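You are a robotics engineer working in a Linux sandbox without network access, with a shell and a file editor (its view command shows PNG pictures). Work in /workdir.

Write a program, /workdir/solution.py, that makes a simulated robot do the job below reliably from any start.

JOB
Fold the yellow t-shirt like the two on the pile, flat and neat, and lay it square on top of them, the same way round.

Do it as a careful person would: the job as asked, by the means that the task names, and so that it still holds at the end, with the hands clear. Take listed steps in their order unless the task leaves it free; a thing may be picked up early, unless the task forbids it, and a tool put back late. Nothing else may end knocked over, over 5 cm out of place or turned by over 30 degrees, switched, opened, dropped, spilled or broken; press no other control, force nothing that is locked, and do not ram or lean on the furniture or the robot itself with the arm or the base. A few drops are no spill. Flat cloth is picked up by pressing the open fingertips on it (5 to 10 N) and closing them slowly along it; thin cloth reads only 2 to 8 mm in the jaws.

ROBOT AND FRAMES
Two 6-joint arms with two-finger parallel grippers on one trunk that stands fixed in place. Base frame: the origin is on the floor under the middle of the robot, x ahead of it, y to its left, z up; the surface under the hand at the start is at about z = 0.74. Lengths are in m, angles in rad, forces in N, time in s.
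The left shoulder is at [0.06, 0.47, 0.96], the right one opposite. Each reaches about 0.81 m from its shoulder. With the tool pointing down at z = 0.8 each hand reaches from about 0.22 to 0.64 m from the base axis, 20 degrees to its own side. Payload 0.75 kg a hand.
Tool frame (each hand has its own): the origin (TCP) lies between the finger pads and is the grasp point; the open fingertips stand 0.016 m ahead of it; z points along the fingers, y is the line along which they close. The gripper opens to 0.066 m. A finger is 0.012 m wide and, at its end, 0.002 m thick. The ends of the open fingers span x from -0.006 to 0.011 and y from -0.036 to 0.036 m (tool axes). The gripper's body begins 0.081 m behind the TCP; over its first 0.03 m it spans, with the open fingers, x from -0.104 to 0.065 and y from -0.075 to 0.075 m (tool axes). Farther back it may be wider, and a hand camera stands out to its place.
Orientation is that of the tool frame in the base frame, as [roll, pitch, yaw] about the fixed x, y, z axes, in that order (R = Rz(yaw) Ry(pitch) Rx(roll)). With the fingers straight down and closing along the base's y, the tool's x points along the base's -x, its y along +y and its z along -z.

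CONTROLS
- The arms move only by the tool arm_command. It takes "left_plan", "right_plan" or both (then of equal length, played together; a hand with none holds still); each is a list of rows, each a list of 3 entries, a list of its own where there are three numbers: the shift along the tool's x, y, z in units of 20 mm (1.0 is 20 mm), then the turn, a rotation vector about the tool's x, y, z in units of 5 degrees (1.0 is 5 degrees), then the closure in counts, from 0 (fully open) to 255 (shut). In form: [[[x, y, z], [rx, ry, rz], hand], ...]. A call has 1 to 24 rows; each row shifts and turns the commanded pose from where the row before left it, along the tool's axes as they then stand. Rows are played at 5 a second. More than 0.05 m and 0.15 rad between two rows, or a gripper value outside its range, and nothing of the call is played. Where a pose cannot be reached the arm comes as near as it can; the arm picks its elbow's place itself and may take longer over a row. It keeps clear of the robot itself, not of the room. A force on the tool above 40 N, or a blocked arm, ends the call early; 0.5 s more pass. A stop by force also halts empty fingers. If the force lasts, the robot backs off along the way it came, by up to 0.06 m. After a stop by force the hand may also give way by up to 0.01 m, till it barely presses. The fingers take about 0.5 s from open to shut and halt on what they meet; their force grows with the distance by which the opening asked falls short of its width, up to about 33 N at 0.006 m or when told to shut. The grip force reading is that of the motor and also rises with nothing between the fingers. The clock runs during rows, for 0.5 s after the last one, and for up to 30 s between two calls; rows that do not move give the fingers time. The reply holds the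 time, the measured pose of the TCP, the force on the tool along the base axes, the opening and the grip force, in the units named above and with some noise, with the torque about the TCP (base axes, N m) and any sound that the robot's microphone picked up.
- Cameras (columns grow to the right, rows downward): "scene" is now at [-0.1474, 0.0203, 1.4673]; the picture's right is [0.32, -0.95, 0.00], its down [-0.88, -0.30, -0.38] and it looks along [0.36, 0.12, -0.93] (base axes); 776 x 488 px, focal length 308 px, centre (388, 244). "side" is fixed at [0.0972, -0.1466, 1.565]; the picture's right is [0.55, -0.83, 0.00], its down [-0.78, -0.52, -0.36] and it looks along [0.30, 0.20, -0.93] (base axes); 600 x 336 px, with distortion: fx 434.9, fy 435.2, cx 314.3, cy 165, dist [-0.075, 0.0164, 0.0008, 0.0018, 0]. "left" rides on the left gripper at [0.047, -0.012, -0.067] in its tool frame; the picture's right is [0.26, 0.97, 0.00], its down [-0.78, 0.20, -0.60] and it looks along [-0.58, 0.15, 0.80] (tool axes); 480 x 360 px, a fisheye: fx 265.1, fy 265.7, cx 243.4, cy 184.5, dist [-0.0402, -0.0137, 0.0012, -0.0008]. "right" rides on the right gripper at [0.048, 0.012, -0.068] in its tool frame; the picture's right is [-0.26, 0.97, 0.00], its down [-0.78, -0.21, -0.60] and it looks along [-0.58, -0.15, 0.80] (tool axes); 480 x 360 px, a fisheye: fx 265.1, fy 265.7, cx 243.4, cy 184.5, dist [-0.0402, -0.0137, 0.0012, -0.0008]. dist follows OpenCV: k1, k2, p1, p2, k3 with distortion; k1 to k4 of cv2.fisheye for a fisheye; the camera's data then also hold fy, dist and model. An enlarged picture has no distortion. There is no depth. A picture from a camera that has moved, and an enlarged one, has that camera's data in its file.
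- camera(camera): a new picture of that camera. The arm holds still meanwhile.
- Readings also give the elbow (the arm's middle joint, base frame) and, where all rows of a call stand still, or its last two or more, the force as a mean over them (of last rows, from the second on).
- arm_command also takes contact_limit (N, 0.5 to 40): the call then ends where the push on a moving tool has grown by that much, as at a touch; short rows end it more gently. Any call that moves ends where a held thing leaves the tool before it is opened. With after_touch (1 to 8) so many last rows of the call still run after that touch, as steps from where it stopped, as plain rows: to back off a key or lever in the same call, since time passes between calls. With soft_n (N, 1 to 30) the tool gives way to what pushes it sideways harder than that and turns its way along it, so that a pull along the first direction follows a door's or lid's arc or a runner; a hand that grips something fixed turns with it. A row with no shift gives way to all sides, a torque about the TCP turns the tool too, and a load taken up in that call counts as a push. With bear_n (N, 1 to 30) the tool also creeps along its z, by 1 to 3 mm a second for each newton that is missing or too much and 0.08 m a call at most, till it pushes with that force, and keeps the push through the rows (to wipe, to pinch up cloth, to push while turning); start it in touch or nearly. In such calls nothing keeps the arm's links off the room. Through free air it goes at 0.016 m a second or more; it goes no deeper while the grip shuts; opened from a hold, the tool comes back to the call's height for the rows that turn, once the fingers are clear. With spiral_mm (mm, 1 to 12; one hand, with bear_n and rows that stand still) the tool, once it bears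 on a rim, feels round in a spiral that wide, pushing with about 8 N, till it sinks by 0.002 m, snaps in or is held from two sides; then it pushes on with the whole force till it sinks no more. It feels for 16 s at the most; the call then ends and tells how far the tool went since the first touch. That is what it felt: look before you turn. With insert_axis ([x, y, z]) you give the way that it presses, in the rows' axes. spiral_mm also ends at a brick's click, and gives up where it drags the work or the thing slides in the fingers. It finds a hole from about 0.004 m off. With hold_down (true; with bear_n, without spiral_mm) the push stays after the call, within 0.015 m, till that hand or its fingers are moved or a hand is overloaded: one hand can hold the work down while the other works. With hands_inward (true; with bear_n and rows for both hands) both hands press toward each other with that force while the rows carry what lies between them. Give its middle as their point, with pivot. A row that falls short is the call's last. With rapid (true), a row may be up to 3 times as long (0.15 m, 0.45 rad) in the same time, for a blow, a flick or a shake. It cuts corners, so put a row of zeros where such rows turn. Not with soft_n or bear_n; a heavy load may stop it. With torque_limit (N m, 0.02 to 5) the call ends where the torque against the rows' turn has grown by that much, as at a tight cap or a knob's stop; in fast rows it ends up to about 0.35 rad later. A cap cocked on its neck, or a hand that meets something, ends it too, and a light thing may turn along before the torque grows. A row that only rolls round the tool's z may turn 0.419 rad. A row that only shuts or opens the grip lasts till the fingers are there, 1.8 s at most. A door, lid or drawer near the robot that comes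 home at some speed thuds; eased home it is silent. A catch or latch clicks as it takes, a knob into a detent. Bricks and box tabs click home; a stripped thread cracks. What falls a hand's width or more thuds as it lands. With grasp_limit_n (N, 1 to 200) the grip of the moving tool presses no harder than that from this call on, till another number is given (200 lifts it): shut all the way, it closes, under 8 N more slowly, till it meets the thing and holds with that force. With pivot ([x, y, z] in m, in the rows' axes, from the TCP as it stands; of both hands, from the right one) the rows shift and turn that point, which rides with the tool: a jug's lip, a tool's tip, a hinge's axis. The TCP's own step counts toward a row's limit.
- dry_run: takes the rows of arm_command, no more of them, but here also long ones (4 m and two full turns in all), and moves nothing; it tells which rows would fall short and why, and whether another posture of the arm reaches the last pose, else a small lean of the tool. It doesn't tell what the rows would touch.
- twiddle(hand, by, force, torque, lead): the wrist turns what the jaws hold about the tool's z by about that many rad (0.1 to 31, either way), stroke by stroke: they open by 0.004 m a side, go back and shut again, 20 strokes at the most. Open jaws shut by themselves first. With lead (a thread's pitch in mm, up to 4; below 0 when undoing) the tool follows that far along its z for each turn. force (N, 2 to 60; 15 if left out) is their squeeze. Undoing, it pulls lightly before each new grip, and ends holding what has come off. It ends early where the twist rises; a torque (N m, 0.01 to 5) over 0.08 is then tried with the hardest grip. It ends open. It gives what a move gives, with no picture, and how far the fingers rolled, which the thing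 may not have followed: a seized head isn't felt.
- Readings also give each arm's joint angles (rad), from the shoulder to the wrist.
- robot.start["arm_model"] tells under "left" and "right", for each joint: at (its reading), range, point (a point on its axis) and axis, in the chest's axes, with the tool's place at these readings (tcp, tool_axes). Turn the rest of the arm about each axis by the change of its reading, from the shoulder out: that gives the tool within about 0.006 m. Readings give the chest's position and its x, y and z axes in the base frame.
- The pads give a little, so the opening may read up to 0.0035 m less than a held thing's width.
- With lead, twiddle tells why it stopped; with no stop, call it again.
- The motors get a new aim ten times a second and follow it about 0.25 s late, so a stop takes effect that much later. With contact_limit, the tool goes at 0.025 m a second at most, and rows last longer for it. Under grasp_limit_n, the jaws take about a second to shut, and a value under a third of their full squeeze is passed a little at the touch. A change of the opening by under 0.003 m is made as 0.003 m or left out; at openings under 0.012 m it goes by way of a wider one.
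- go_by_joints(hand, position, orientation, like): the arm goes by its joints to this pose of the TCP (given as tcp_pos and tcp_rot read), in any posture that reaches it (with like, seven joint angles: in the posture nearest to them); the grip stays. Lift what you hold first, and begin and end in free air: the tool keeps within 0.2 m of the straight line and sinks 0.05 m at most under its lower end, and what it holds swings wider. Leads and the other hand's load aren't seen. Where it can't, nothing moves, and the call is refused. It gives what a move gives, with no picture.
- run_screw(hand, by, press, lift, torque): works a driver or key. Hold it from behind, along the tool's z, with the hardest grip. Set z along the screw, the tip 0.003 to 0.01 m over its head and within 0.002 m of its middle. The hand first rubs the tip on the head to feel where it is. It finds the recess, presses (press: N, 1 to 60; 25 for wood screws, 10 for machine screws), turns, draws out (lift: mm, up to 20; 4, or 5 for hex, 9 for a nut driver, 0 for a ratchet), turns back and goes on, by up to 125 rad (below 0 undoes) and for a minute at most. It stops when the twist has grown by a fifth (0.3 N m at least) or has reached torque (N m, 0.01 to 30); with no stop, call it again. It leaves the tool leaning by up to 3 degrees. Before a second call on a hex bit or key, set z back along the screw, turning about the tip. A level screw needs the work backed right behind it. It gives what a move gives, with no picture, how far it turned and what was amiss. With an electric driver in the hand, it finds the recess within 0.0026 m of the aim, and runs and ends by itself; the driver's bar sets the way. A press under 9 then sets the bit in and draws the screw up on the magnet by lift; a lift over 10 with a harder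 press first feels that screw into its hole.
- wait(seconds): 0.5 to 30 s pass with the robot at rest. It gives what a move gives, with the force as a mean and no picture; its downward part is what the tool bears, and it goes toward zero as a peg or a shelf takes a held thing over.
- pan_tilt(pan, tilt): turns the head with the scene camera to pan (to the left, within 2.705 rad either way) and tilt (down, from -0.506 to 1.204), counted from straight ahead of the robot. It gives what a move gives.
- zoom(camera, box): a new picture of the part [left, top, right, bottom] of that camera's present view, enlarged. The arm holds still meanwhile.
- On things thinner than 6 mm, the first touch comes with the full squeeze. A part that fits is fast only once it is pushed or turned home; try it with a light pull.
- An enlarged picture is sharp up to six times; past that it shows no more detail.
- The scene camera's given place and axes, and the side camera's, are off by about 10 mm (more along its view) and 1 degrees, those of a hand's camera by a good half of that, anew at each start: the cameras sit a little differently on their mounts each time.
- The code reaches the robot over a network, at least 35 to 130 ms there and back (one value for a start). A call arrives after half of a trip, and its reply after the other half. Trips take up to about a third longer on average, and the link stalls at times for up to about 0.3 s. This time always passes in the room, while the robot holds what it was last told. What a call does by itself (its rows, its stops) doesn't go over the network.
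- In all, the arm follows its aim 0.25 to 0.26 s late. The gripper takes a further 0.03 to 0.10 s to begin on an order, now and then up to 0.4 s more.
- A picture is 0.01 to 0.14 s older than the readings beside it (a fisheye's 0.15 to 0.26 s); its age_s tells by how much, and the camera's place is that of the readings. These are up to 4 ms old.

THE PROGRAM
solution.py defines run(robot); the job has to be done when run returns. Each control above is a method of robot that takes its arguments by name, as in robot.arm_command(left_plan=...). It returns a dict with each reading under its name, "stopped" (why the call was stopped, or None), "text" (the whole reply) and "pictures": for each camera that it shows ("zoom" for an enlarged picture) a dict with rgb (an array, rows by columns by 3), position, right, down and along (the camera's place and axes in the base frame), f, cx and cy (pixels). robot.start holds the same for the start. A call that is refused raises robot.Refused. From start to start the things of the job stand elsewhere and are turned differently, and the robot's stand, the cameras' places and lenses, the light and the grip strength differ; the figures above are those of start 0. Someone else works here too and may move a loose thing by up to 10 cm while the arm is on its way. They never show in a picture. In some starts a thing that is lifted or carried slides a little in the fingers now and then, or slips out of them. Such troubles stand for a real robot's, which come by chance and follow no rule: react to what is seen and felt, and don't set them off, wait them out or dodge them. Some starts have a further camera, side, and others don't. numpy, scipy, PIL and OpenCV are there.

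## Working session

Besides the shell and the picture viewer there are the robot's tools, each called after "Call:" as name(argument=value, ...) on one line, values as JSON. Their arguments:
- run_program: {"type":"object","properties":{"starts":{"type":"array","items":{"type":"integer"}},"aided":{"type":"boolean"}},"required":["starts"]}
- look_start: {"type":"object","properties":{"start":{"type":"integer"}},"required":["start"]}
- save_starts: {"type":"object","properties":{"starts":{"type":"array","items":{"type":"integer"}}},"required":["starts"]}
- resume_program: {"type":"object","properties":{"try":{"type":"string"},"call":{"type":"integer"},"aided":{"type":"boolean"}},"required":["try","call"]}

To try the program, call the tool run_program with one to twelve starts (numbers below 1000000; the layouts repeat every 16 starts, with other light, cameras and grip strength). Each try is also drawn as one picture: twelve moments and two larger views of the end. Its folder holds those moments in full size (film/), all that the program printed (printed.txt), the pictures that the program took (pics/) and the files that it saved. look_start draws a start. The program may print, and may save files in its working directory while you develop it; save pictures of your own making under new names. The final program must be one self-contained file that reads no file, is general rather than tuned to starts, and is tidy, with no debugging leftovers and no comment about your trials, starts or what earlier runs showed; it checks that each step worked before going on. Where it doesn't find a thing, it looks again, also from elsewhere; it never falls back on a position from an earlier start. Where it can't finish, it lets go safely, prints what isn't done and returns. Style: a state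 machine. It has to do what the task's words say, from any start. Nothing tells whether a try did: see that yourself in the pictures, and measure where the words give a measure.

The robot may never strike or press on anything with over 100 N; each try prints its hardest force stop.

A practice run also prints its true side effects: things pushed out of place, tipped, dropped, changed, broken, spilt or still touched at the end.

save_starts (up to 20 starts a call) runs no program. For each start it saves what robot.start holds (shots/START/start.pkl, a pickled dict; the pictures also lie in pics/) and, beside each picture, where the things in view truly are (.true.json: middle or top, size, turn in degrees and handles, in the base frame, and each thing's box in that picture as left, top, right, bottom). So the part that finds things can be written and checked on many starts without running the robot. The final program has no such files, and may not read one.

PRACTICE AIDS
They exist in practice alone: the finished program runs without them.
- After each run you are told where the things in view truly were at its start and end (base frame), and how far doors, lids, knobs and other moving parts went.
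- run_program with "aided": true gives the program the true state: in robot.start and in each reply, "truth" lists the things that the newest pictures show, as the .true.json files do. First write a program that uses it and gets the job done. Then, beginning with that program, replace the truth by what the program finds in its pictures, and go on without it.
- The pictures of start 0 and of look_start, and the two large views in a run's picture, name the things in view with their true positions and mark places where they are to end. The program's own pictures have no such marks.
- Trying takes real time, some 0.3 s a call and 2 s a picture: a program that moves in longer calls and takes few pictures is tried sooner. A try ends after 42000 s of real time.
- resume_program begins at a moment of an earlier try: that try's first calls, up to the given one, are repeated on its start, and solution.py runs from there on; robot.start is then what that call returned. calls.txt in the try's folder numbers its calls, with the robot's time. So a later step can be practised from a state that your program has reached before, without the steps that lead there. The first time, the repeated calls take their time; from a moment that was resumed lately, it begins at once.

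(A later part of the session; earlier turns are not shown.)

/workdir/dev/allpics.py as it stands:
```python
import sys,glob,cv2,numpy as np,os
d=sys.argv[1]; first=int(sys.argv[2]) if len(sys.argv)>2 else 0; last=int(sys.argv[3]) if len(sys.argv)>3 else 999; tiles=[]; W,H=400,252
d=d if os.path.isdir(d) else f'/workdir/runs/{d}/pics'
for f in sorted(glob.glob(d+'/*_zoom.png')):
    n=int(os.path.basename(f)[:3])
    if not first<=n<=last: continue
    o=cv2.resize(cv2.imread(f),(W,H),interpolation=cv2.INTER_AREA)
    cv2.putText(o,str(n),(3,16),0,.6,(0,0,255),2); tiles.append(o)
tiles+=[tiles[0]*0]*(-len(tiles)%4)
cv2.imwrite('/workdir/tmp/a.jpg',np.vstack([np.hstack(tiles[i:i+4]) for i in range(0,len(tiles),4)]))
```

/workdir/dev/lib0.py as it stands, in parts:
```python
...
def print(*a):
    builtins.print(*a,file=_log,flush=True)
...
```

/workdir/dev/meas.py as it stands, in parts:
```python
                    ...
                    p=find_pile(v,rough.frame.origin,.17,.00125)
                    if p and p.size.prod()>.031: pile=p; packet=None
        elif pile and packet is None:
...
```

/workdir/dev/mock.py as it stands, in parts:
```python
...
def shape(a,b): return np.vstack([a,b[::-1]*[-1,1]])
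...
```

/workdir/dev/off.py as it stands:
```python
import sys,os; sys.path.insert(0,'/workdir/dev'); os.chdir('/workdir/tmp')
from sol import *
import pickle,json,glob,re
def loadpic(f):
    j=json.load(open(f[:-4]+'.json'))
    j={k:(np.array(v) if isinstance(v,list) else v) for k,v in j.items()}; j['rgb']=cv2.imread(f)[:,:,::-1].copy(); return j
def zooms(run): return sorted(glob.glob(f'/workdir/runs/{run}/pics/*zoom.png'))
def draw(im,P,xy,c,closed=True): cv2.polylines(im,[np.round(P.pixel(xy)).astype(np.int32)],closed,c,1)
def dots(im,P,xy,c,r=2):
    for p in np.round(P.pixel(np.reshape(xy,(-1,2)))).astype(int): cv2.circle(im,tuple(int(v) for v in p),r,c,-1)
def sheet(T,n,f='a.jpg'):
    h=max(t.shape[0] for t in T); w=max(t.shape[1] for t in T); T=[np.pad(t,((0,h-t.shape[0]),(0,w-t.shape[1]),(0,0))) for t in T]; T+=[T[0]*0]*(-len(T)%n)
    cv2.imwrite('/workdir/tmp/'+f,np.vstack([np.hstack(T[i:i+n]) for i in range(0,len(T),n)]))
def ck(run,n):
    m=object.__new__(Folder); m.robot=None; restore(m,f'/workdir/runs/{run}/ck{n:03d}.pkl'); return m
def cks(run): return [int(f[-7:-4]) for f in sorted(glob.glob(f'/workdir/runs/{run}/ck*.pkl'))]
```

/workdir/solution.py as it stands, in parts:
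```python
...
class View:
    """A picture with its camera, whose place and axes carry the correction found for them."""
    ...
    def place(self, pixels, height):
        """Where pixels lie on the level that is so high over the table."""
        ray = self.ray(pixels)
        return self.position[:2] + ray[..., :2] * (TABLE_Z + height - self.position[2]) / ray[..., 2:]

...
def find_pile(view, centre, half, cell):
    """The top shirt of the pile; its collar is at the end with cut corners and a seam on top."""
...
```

```bash
cd /workdir/dev; cat > meas2.py <<'E'
"""lists what each zoom of a final-build run shows of the pile: python3 meas2.py RUN_startN"""
from off import *
run=sys.argv[1]; Z=zooms(run)
for a in Z:
    v=View(loadpic(a)); c=v.place(np.array(v.rgb.shape[1::-1])/2,.03)
    try:
        p=find_pile(v,[.5,0],.65,.003) if v.focal<700 else find_pile(v,c,.17,.00125)
    except Exception as e: p=None
    print(a.split('/')[-1],round(v.focal),c.round(3),None if not p else (p.frame.origin.round(3),(1000*p.size).round()))
E
python3 meas2.py 096_start353; cat ../runs/096_start353/printed.txt | tail -30; grep -n "def check_pile" -A48 ../solution.py
```

```text
004_zoom.png 514 [0.414 0.001] (array([ 0.489, -0.294]), array([162., 176.]))
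006_zoom.png 1400 [0.576 0.041] None
008_zoom.png 1192 [0.498 0.041] None
011_zoom.png 516 [0.392 0.018] (array([ 0.489, -0.294]), array([161., 176.]))
012_zoom.png 1870 [ 0.376 -0.016] None
013_zoom.png 1850 [ 0.472 -0.311] (array([ 0.489, -0.294]), array([165., 178.]))
015_zoom.png 1648 [ 0.37  -0.016] None
034_zoom.png 516 [0.392 0.018] (array([ 0.489, -0.294]), array([161., 176.]))
036_zoom.png 1185 [0.402 0.077] None
037_zoom.png 1850 [ 0.472 -0.311] (array([ 0.489, -0.294]), array([165., 178.]))
039_zoom.png 1086 [0.394 0.076] None
061_zoom.png 516 [0.392 0.018] (array([ 0.489, -0.294]), array([161., 176.]))
062_zoom.png 1178 [0.372 0.074] None
063_zoom.png 1850 [ 0.472 -0.311] (array([ 0.489, -0.294]), array([165., 178.]))
069_zoom.png 516 [0.392 0.018] (array([ 0.463, -0.194]), array([162., 176.]))
070_zoom.png 1178 [0.372 0.074] None
072_zoom.png 1778 [ 0.446 -0.212] (array([ 0.463, -0.195]), array([166., 179.]))
074_zoom.png 1079 [0.361 0.073] None
087_zoom.png 516 [0.392 0.018] (array([ 0.463, -0.194]), array([163., 176.]))
088_zoom.png 1778 [ 0.446 -0.212] (array([ 0.463, -0.195]), array([166., 179.]))
101_zoom.png 516 [0.392 0.018] None
102_zoom.png 2133 [ 0.473 -0.201] None
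108_zoom.png 516 [0.392 0.018] None
109_zoom.png 2288 [ 0.5   -0.302] None
The shirt lies folded on the pile.
1736:    def check_pile(self):
1737-        """Measures the folded shirt against the pile."""
1738-        packet, pile = self.see_packet(), self.pile
1739-        low, high = extent_of(packet.outline, pile.frame) - extent_of(pile.outline, pile.frame)
1740-        sticking_out = -depth_in(packet.corners(), packet.outline).min()
1741-        off_middle = abs(packet.frame.local(self.shirt.print_centre)[0])
1742-        self.is_stacked, self.undone = True, None
1743-        if np.abs([low, high, high - low]).max() > SIZE_TOLERANCE or packet.frame.v @ pile.frame.v < 0.96:
1744-            self.undone = "the folded shirt does not lie square on the pile"
1745-        is_pleated = self.shirt.print_area < 0.8 * self.print_area
1746-        if sticking_out > STICKING_TOLERANCE or is_pleated or off_middle > SIZE_TOLERANCE:
1747-            self.undone = "the shirt on the pile is not folded neatly"
1748-        return self.finish
1749-
1750-    def finish(self):
1751-        """Takes the hands away, once the pile stands where it stood."""
1752-        self.lookout = self.finish
1753-        if self.home:
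1754-            self.pushes = 0
1755-            return self.return_pile
1756-        self.park()
1757-        return None
1758-
1759-    def return_pile(self):
1760-        """Slides the pile back, and again while it is seen beside its place."""
1761-        home, self.home = self.home, None
1762-        self.push_pile(home)
1763-        if self.is_stacked:
1764-            self.pile.frame = self.see_packet().frame
1765-        else:
1766-            self.see_pile(self.look())
1767-        across, along = np.abs(self.pile.frame.local(home.origin))
1768-        if across > max(0.025, along) and self.pushes < MOST_PUSHES:
1769-            self.home = home
1770-            return self.return_pile
1771-        if np.hypot(across, along) > 0.05:
1772-            self.undone = self.undone or "the pile is not back in its place"
1773-        return self.finish
1774-
1775-    # ------------------------------------------------------------ states: when a step has failed
1776-
1777-    def slide_shirt(self):
1778-        """Slides the shirt under the open fingertips of one hand: a heap by its middle, a flat one by its front."""
1779-        shift = sliding_shift(self.wanted, self.shirt.outline, self.table, self.pile)
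1780-        if shift is None:
1781-            return self.draw_out
1782-        frame, options = Frame(self.shirt.centre, shift), []
1783-        front = self.shirt.end_edge(frame, 1, 0.0) - 0.04 if self.shirt.area > 0.045 else 0.0
1784-        for back, hand in itertools.product(np.arange(0, front + 0.06, 0.02), HANDS):
```

```bash
cd /workdir/dev; sed -i 's/p.size.prod()>.031/p.size.prod()>.026/' meas.py; python3 meas.py 096
```

```text
096_start350 pile [167. 179.] size [ 2. 15.] low [ -4. -19.] high [-2. -3.] out 12 turn -4 print [ 7. -7.] collar [  -1. -102.]
096_start351 pile [163. 175.] size [6. 5.] low [-11.  -4.] high [-5.  1.] out 3 turn 1 print [ -6. -15.] collar [ -3. -95.]
096_start352 pile [165. 178.] size [1. 7.] low [-5.  1.] high [-3.  8.] out 4 turn -2 print [  3. -17.] collar [-19. -98.]
096_start353 pile [166. 179.] size [2. 8.] low [-6. -5.] high [-4.  3.] out 11 turn -4 print [3. 0.] collar [-18. -90.]
096_start354 pile [169. 182.] size [13. -5.] low [-19.  -0.] high [-6. -5.] out 7 turn 0 print [  3. -19.] collar [ -3. -94.]
096_start355 pile [174. 191.] size [8. 9.] low [-20.   1.] high [-12.  10.] out 11 turn 1 print [19. -5.] collar [  -0. -109.]
096_start356 pile [176. 191.] size [18.  4.] low [-10.  -0.] high [8. 3.] out 9 turn -3 print [ 2. -9.] collar [  -3. -106.]
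096_start357 pile [167. 179.] size [10.  6.] low [-3. -2.] high [7. 4.] out 7 turn -7 print [ 13. -19.] collar [  9. -97.]
096_start358 pile [171. 188.] size [ 3. 10.] low [0. 3.] high [ 4. 13.] out 3 turn 1 print [  7. -23.] collar [   7. -106.]
096_start359 pile [172. 185.] size [-8. 12.] low [ 3. -8.] high [-5.  4.] out 8 turn -2 print [ -0. -26.] collar [   8. -108.]
096_start360 pile [171. 187.] size [2. 9.] low [-4. -6.] high [-2.  3.] out 7 turn -3 print [  1. -32.] collar [   4. -100.]
096_start361 pile [170. 183.] size [-2.  7.] low [-0. -3.] high [-3.  4.] out 8 turn 0 print [  8. -24.] collar [   9. -102.]
```

View /workdir/tmp/a.jpg

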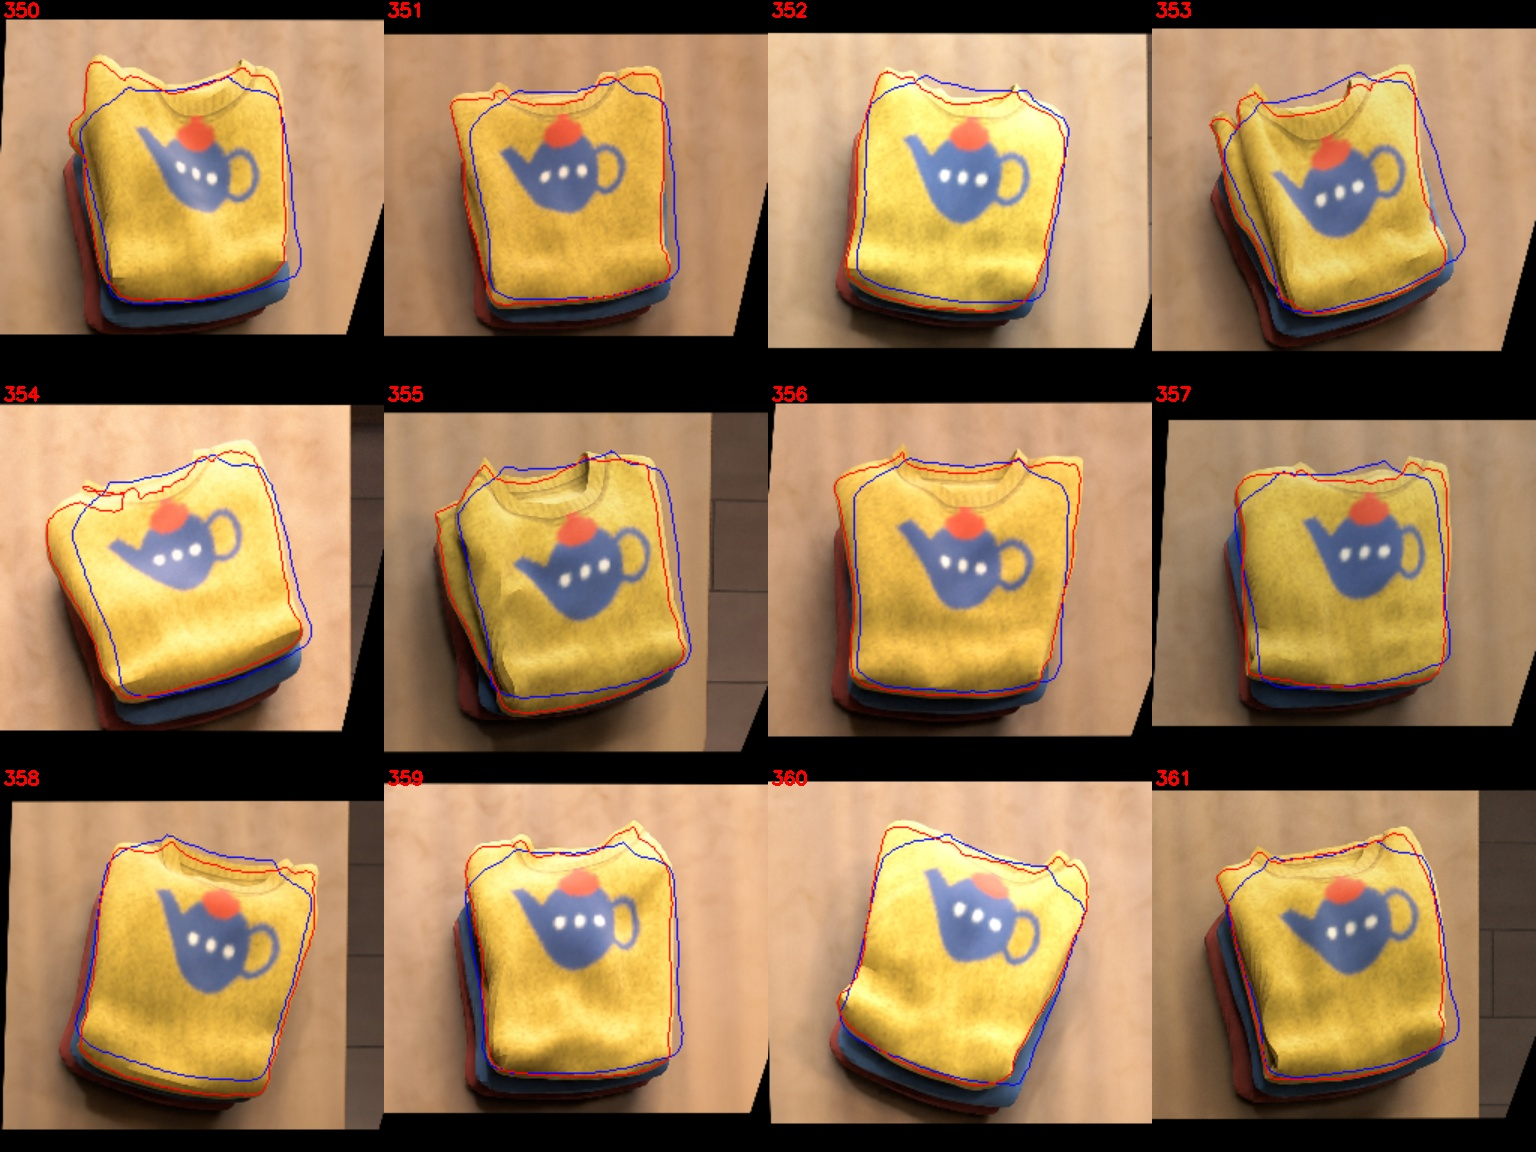

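Call:
run_program(starts=[362,363,364,365,366,367,368,369,370,371,372,373])

```text
start 362: the program ran to its end; ended at 241 s after 155 calls; force stops 0; side effects: none; picture: runs/097_start362/film.png
truly, at the start (base frame, m): yellow t-shirt middle [0.506, -0.108, 0.763], its own corners (two of the hem, then the upper outer ends) [[0.456, -0.032, 0.742], [0.426, -0.118, 0.755], [0.444, -0.191, 0.751], [0.589, -0.039, 0.741]], the middle of its top edge [0.513, -0.22, 0.755], 24% lying open; folded blue t-shirt middle [0.356, -0.332, 0.77], turned -130.0 degrees; folded red t-shirt middle [0.365, -0.331, 0.75], turned -133.0 degrees
truly, at the end (base frame, m): yellow t-shirt middle [0.358, -0.334, 0.794], its own corners (two of the hem, then the upper outer ends) [[0.373, -0.337, 0.795], [0.345, -0.369, 0.786], [0.423, -0.398, 0.792], [0.444, -0.368, 0.789]], the middle of its top edge [0.435, -0.433, 0.754], 34% lying open; folded blue t-shirt middle [0.354, -0.33, 0.77], turned -130.0 degrees; folded red t-shirt middle [0.364, -0.33, 0.75], turned -133.0 degrees
open_heap failed: the shirt lies out of reach
Not done: the shirt on the pile is not folded neatly.

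start 363: the program ran to its end; ended at 152 s after 98 calls; force stops 0; side effects: none; picture: runs/097_start363/film.png
truly, at the start (base frame, m): yellow t-shirt middle [0.419, 0.001, 0.763], its own corners (two of the hem, then the upper outer ends) [[0.33, 0.018, 0.742], [0.371, -0.063, 0.755], [0.435, -0.102, 0.752], [0.428, 0.108, 0.741]], the middle of its top edge [0.504, -0.073, 0.755], 24% lying open; folded blue t-shirt middle [0.34, -0.284, 0.77], turned -104.0 degrees; folded red t-shirt middle [0.344, -0.281, 0.75], turned -106.0 degrees
truly, at the end (base frame, m): yellow t-shirt middle [0.343, -0.274, 0.796], its own corners (two of the hem, then the upper outer ends) [[0.421, -0.263, 0.79], [0.379, -0.318, 0.794], [0.403, -0.266, 0.804], [0.395, -0.287, 0.787]], the middle of its top edge [0.441, -0.299, 0.782], 29% lying open; folded blue t-shirt middle [0.347, -0.279, 0.77], turned -104.0 degrees; folded red t-shirt middle [0.351, -0.282, 0.75], turned -105.0 degrees
The shirt lies folded on the pile.

start 364: the program ran to its end; ended at 152 s after 102 calls; force stops 0; side effects: none; picture: runs/097_start364/film.png
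truly, at the start (base frame, m): yellow t-shirt middle [0.398, 0.01, 0.763], its own corners (two of the hem, then the upper outer ends) [[0.308, 0.024, 0.742], [0.352, -0.056, 0.755], [0.418, -0.093, 0.752], [0.403, 0.117, 0.741]], the middle of its top edge [0.486, -0.061, 0.755], 24% lying open; folded blue t-shirt middle [0.447, -0.284, 0.77], turned -83.0 degrees; folded red t-shirt middle [0.452, -0.275, 0.75], turned -85.0 degrees
truly, at the end (base frame, m): yellow t-shirt middle [0.456, -0.302, 0.797], its own corners (two of the hem, then the upper outer ends) [[0.534, -0.273, 0.787], [0.555, -0.361, 0.786], [0.446, -0.264, 0.81], [0.509, -0.334, 0.789]], the middle of its top edge [0.544, -0.284, 0.786], 25% lying open; folded blue t-shirt middle [0.46, -0.303, 0.77], turned -79.0 degrees; folded red t-shirt middle [0.465, -0.298, 0.75], turned -81.0 degrees
The shirt lies folded on the pile.

start 365: the program ran to its end; ended at 355 s after 252 calls; force stops 1, the hardest at 40 N; side effects: none; picture: runs/097_start365/film.png
truly, at the start (base frame, m): yellow t-shirt middle [0.327, 0.021, 0.763], its own corners (two of the hem, then the upper outer ends) [[0.236, 0.013, 0.742], [0.298, -0.055, 0.755], [0.37, -0.074, 0.752], [0.305, 0.126, 0.741]], the middle of its top edge [0.429, -0.027, 0.755], 24% lying open; folded blue t-shirt middle [0.348, -0.272, 0.77], turned -72.0 degrees; folded red t-shirt middle [0.351, -0.261, 0.75], turned -75.0 degrees
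truly, at the end (base frame, m): yellow t-shirt middle [0.437, 0.042, 0.757], its own corners (two of the hem, then the upper outer ends) [[0.314, -0.014, 0.754], [0.453, 0.09, 0.742], [0.5, -0.156, 0.753], [0.4, 0.185, 0.741]], the middle of its top edge [0.49, 0.03, 0.742], 39% lying open; folded blue t-shirt middle [0.348, -0.272, 0.77], turned -72.0 degrees; folded red t-shirt middle [0.351, -0.261, 0.75], turned -75.0 degrees
spread failed: stopped in row 1 (left hand): the held thing left the tool; the commanded pose is now the measured one
hang_by_ends failed: the left hand holds no cloth
hang_by_ends failed: the left hand holds no cloth
hang_by_ends failed: the left hand holds no cloth
hang_by_ends failed: the left hand holds no cloth
hang_by_ends failed: the left hand holds no cloth
hang_by_ends failed: the left hand holds no cloth
hang_by_ends failed: the left hand holds no cloth
Not done: the shirt is not folded.

start 366: the program ran to its end; ended at 115 s after 80 calls; force stops 0; side effects: none; picture: runs/097_start366/film.png
truly, at the start (base frame, m): yellow t-shirt middle [0.432, -0.044, 0.763], its own corners (two of the hem, then the upper outer ends) [[0.341, -0.05, 0.742], [0.401, -0.119, 0.755], [0.471, -0.138, 0.753], [0.413, 0.062, 0.741]], the middle of its top edge [0.532, -0.095, 0.755], 23% lying open; folded blue t-shirt middle [0.449, -0.237, 0.77], turned -83.0 degrees; folded red t-shirt middle [0.454, -0.228, 0.75], turned -85.0 degrees
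truly, at the end (base frame, m): yellow t-shirt middle [0.451, -0.231, 0.798], its own corners (two of the hem, then the upper outer ends) [[0.508, -0.193, 0.786], [0.513, -0.261, 0.798], [0.469, -0.172, 0.811], [0.488, -0.237, 0.788]], the middle of its top edge [0.552, -0.227, 0.778], 27% lying open; folded blue t-shirt middle [0.449, -0.237, 0.77], turned -83.0 degrees; folded red t-shirt middle [0.454, -0.228, 0.75], turned -85.0 degrees
open_heap failed: the shirt lies out of reach
The shirt lies folded on the pile.

start 367: the program ran to its end; ended at 201 s after 125 calls; force stops 0; side effects: none; picture: runs/097_start367/film.png
truly, at the start (base frame, m): yellow t-shirt middle [0.399, 0.097, 0.763], its own corners (two of the hem, then the upper outer ends) [[0.309, 0.112, 0.742], [0.353, 0.031, 0.755], [0.419, -0.005, 0.752], [0.404, 0.205, 0.741]], the middle of its top edge [0.487, 0.027, 0.755], 24% lying open; folded blue t-shirt middle [0.439, -0.136, 0.77], turned -84.0 degrees; folded red t-shirt middle [0.444, -0.128, 0.75], turned -86.0 degrees
truly, at the end (base frame, m): yellow t-shirt middle [0.433, -0.138, 0.796], its own corners (two of the hem, then the upper outer ends) [[0.485, -0.124, 0.795], [0.509, -0.206, 0.785], [0.483, -0.087, 0.806], [0.479, -0.147, 0.792]], the middle of its top edge [0.536, -0.132, 0.784], 30% lying open
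The shirt lies folded on the pile.

start 368: the program ran to its end; ended at 153 s after 109 calls; force stops 0; side effects: none; picture: runs/097_start368/film.png
truly, at the start (base frame, m): yellow t-shirt middle [0.369, -0.062, 0.763], its own corners (two of the hem, then the upper outer ends) [[0.282, -0.093, 0.742], [0.359, -0.142, 0.755], [0.434, -0.143, 0.752], [0.322, 0.035, 0.741]], the middle of its top edge [0.479, -0.083, 0.755], 24% lying open; folded blue t-shirt middle [0.355, -0.246, 0.77], turned -97.0 degrees; folded red t-shirt middle [0.36, -0.241, 0.75], turned -100.0 degrees
truly, at the end (base frame, m): yellow t-shirt middle [0.347, -0.248, 0.795], its own corners (two of the hem, then the upper outer ends) [[0.426, -0.224, 0.783], [0.408, -0.316, 0.797], [0.396, -0.269, 0.805], [0.391, -0.254, 0.797]], the middle of its top edge [0.444, -0.258, 0.782], 29% lying open; folded blue t-shirt middle [0.355, -0.246, 0.77], turned -97.0 degrees; folded red t-shirt middle [0.36, -0.241, 0.75], turned -100.0 degrees
open_heap failed: the shirt lies out of reach
The shirt lies folded on the pile.

start 369: the program ran to its end; ended at 169 s after 105 calls; force stops 0; side effects: none; picture: runs/097_start369/film.png
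truly, at the start (base frame, m): yellow t-shirt middle [0.421, -0.038, 0.763], its own corners (two of the hem, then the upper outer ends) [[0.33, -0.032, 0.742], [0.38, -0.108, 0.755], [0.449, -0.139, 0.752], [0.416, 0.069, 0.741]], the middle of its top edge [0.514, -0.101, 0.755], 23% lying open; folded blue t-shirt middle [0.505, -0.319, 0.77], turned -74.0 degrees; folded red t-shirt middle [0.509, -0.309, 0.75], turned -77.0 degrees
truly, at the end (base frame, m): yellow t-shirt middle [0.502, -0.32, 0.796], its own corners (two of the hem, then the upper outer ends) [[0.574, -0.222, 0.785], [0.592, -0.326, 0.786], [0.547, -0.28, 0.799], [0.518, -0.372, 0.801]], the middle of its top edge [0.59, -0.3, 0.785], 25% lying open; folded blue t-shirt middle [0.508, -0.321, 0.77], turned -77.0 degrees; folded red t-shirt middle [0.512, -0.315, 0.75], turned -77.0 degrees
The shirt lies folded on the pile.

start 370: the program ran to its end; ended at 115 s after 79 calls; force stops 0; side effects: none; picture: runs/097_start370/film.png
truly, at the start (base frame, m): yellow t-shirt middle [0.468, 0.116, 0.763], its own corners (two of the hem, then the upper outer ends) [[0.377, 0.11, 0.742], [0.437, 0.041, 0.755], [0.509, 0.02, 0.752], [0.449, 0.222, 0.741]], the middle of its top edge [0.568, 0.065, 0.755], 24% lying open; folded blue t-shirt middle [0.538, -0.18, 0.77], turned -74.0 degrees; folded red t-shirt middle [0.541, -0.17, 0.75], turned -77.0 degrees
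truly, at the end (base frame, m): yellow t-shirt middle [0.531, -0.168, 0.795], its own corners (two of the hem, then the upper outer ends) [[0.592, -0.139, 0.787], [0.602, -0.2, 0.788], [0.551, -0.136, 0.803], [0.594, -0.159, 0.791]], the middle of its top edge [0.631, -0.147, 0.781], 29% lying open
Not done: the folded shirt does not lie square on the pile.

start 371: the program ran to its end; ended at 104 s after 72 calls; force stops 0; side effects: none; picture: runs/097_start371/film.png
truly, at the start (base frame, m): yellow t-shirt middle [0.335, 0.007, 0.763], its own corners (two of the hem, then the upper outer ends) [[0.244, 0.0, 0.742], [0.305, -0.068, 0.755], [0.377, -0.089, 0.752], [0.315, 0.112, 0.741]], the middle of its top edge [0.436, -0.042, 0.755], 24% lying open; folded blue t-shirt middle [0.345, -0.295, 0.77], turned -80.0 degrees; folded red t-shirt middle [0.349, -0.286, 0.75], turned -83.0 degrees
truly, at the end (base frame, m): yellow t-shirt middle [0.336, -0.293, 0.795], its own corners (two of the hem, then the upper outer ends) [[0.399, -0.247, 0.796], [0.437, -0.317, 0.791], [0.363, -0.245, 0.806], [0.347, -0.277, 0.789]], the middle of its top edge [0.432, -0.281, 0.782], 27% lying open; folded blue t-shirt middle [0.345, -0.295, 0.77], turned -80.0 degrees; folded red t-shirt middle [0.349, -0.286, 0.75], turned -83.0 degrees
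The shirt lies folded on the pile.

start 372: the program ran to its end; ended at 171 s after 108 calls; force stops 0; side effects: none; picture: runs/097_start372/film.png
truly, at the start (base frame, m): yellow t-shirt middle [0.391, -0.001, 0.763], its own corners (two of the hem, then the upper outer ends) [[0.3, -0.007, 0.742], [0.36, -0.076, 0.755], [0.432, -0.097, 0.752], [0.372, 0.105, 0.741]], the middle of its top edge [0.491, -0.052, 0.755], 24% lying open; folded blue t-shirt middle [0.399, -0.245, 0.77], turned -92.0 degrees; folded red t-shirt middle [0.404, -0.24, 0.75], turned -95.0 degrees
truly, at the end (base frame, m): yellow t-shirt middle [0.39, -0.238, 0.795], its own corners (two of the hem, then the upper outer ends) [[0.447, -0.212, 0.785], [0.453, -0.286, 0.785], [0.443, -0.203, 0.806], [0.441, -0.238, 0.785]], the middle of its top edge [0.494, -0.241, 0.782], 30% lying open; folded blue t-shirt middle [0.399, -0.245, 0.77], turned -92.0 degrees; folded red t-shirt middle [0.404, -0.24, 0.75], turned -95.0 degrees
The shirt lies folded on the pile.

start 373: the program ran to its end; ended at 150 s after 99 calls; force stops 0; side effects: none; picture: runs/097_start373/film.png
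truly, at the start (base frame, m): yellow t-shirt middle [0.442, 0.005, 0.763], its own corners (two of the hem, then the upper outer ends) [[0.364, -0.043, 0.742], [0.45, -0.075, 0.755], [0.523, -0.06, 0.751], [0.375, 0.089, 0.741]], the middle of its top edge [0.554, 0.009, 0.755], 24% lying open; folded blue t-shirt middle [0.397, -0.277, 0.77], turned -92.0 degrees; folded red t-shirt middle [0.403, -0.272, 0.75], turned -94.0 degrees
truly, at the end (base frame, m): yellow t-shirt middle [0.404, -0.291, 0.795], its own corners (two of the hem, then the upper outer ends) [[0.479, -0.256, 0.785], [0.457, -0.334, 0.795], [0.464, -0.261, 0.8], [0.44, -0.312, 0.791]], the middle of its top edge [0.506, -0.302, 0.781], 29% lying open; folded blue t-shirt middle [0.404, -0.283, 0.77], turned -88.0 degrees; folded red t-shirt middle [0.411, -0.282, 0.75], turned -89.0 degrees
The shirt lies folded on the pile.
```

```bash
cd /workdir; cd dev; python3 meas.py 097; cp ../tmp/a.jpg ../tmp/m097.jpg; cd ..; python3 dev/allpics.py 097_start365
```

```text
097_start362 pile [167. 181.] size [31. 25.] low [-10. -14.] high [22. 12.] out 6 turn -24 print [  5. -24.] collar [  -8. -105.]
097_start363 pile [167. 182.] size [6. 9.] low [-8. -3.] high [-2.  6.] out 5 turn -2 print [  7. -20.] collar [  -2. -103.]
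097_start364 pile [173. 187.] size [-14.   8.] low [ 7. -6.] high [-7.  2.] out 7 turn 2 print [  3. -10.] collar [   2. -101.]
097_start365 no packet
097_start366 pile [172. 184.] size [-3.  4.] low [ -4. -10.] high [-6. -6.] out 5 turn -2 print [ 13. -19.] collar [  12. -101.]
097_start367 pile [173. 185.] size [8. 5.] low [-2.  2.] high [7. 6.] out 7 turn -2 print [ -3. -25.] collar [  -1. -106.]
097_start368 pile [170. 185.] size [10. 11.] low [-1. -3.] high [9. 8.] out 3 turn -2 print [ -4. -11.] collar [  -5. -105.]
097_start369 pile [168. 184.] size [ 4. -2.] low [-12.   5.] high [-7.  3.] out 6 turn 13 print [-4. -7.] collar [ 17. -92.]
097_start370 pile [160. 172.] size [16.  2.] low [-26.   0.] high [-10.   3.] out 5 turn -4 print [  7. -24.] collar [ -0. -92.]
097_start371 pile [170. 183.] size [-1. 17.] low [-3. -7.] high [-4. 10.] out 8 turn 0 print [16. -7.] collar [   1. -103.]
097_start372 pile [170. 183.] size [15. 11.] low [-20.   0.] high [-5. 11.] out 6 turn 2 print [ 14. -24.] collar [   3. -106.]
097_start373 pile [170. 182.] size [8. 5.] low [ 7. -5.] high [16.  1.] out 8 turn -4 print [  7. -20.] collar [ -0. -99.]
```

View /workdir/tmp/m097.jpg

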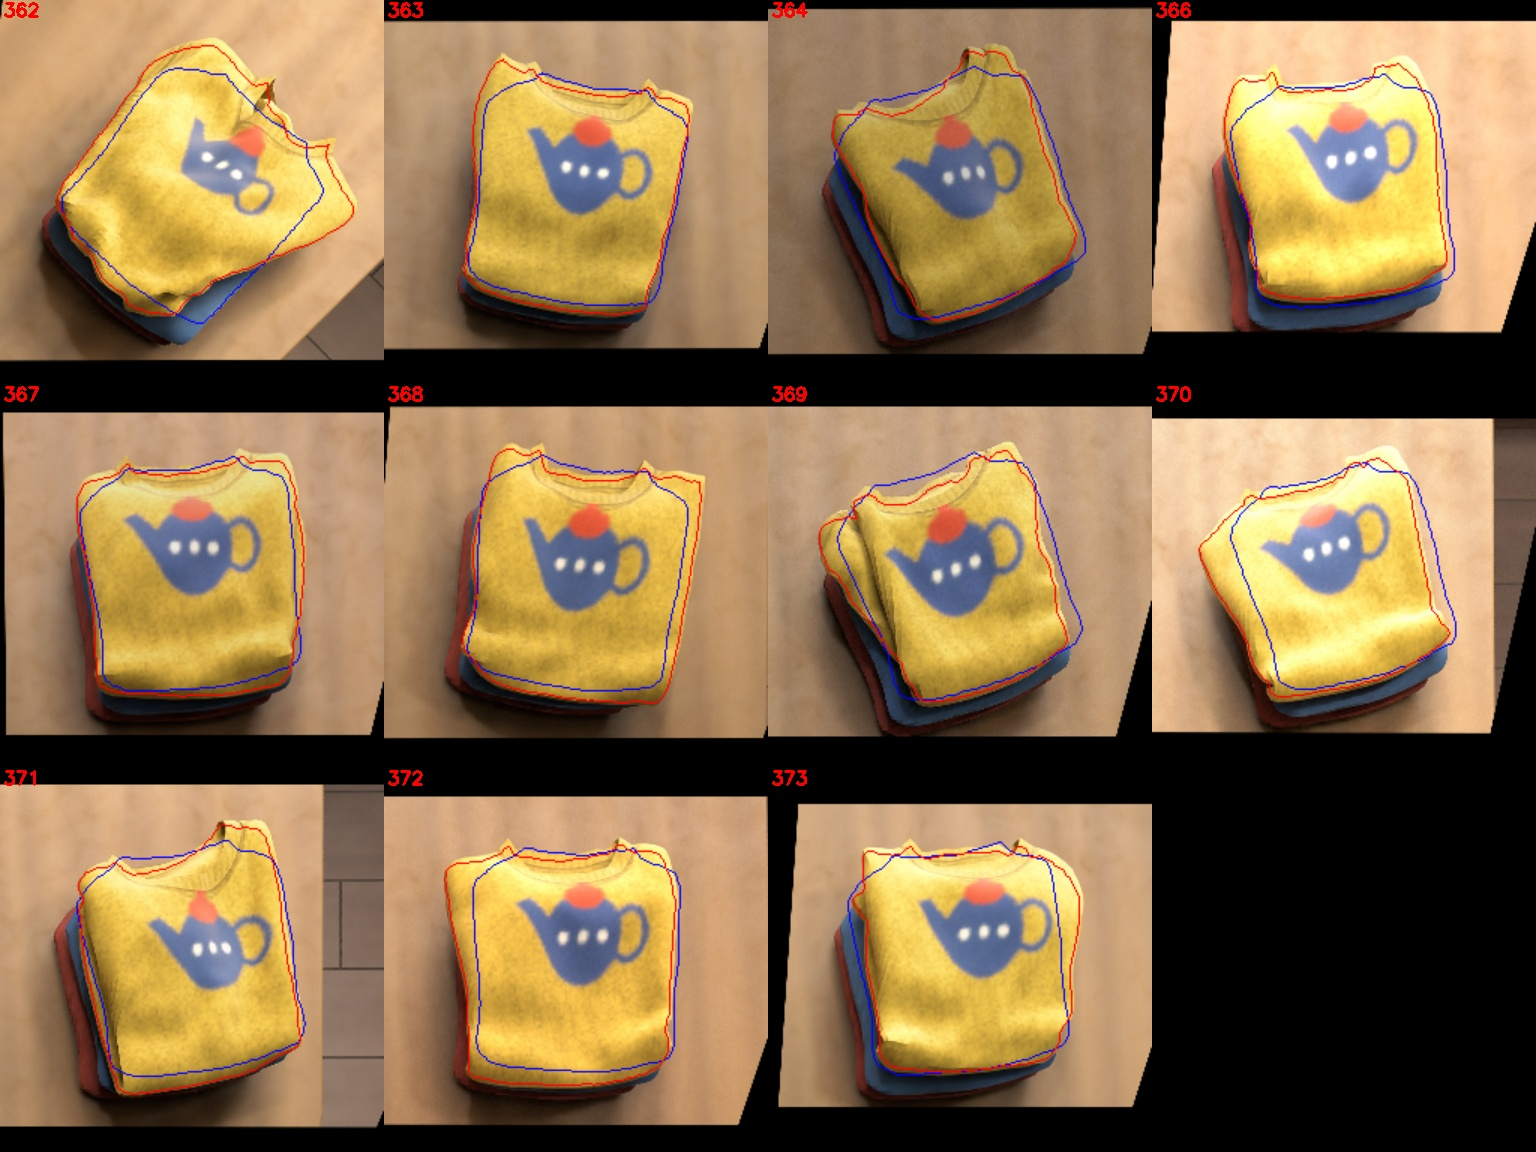

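View /workdir/tmp/a.jpg

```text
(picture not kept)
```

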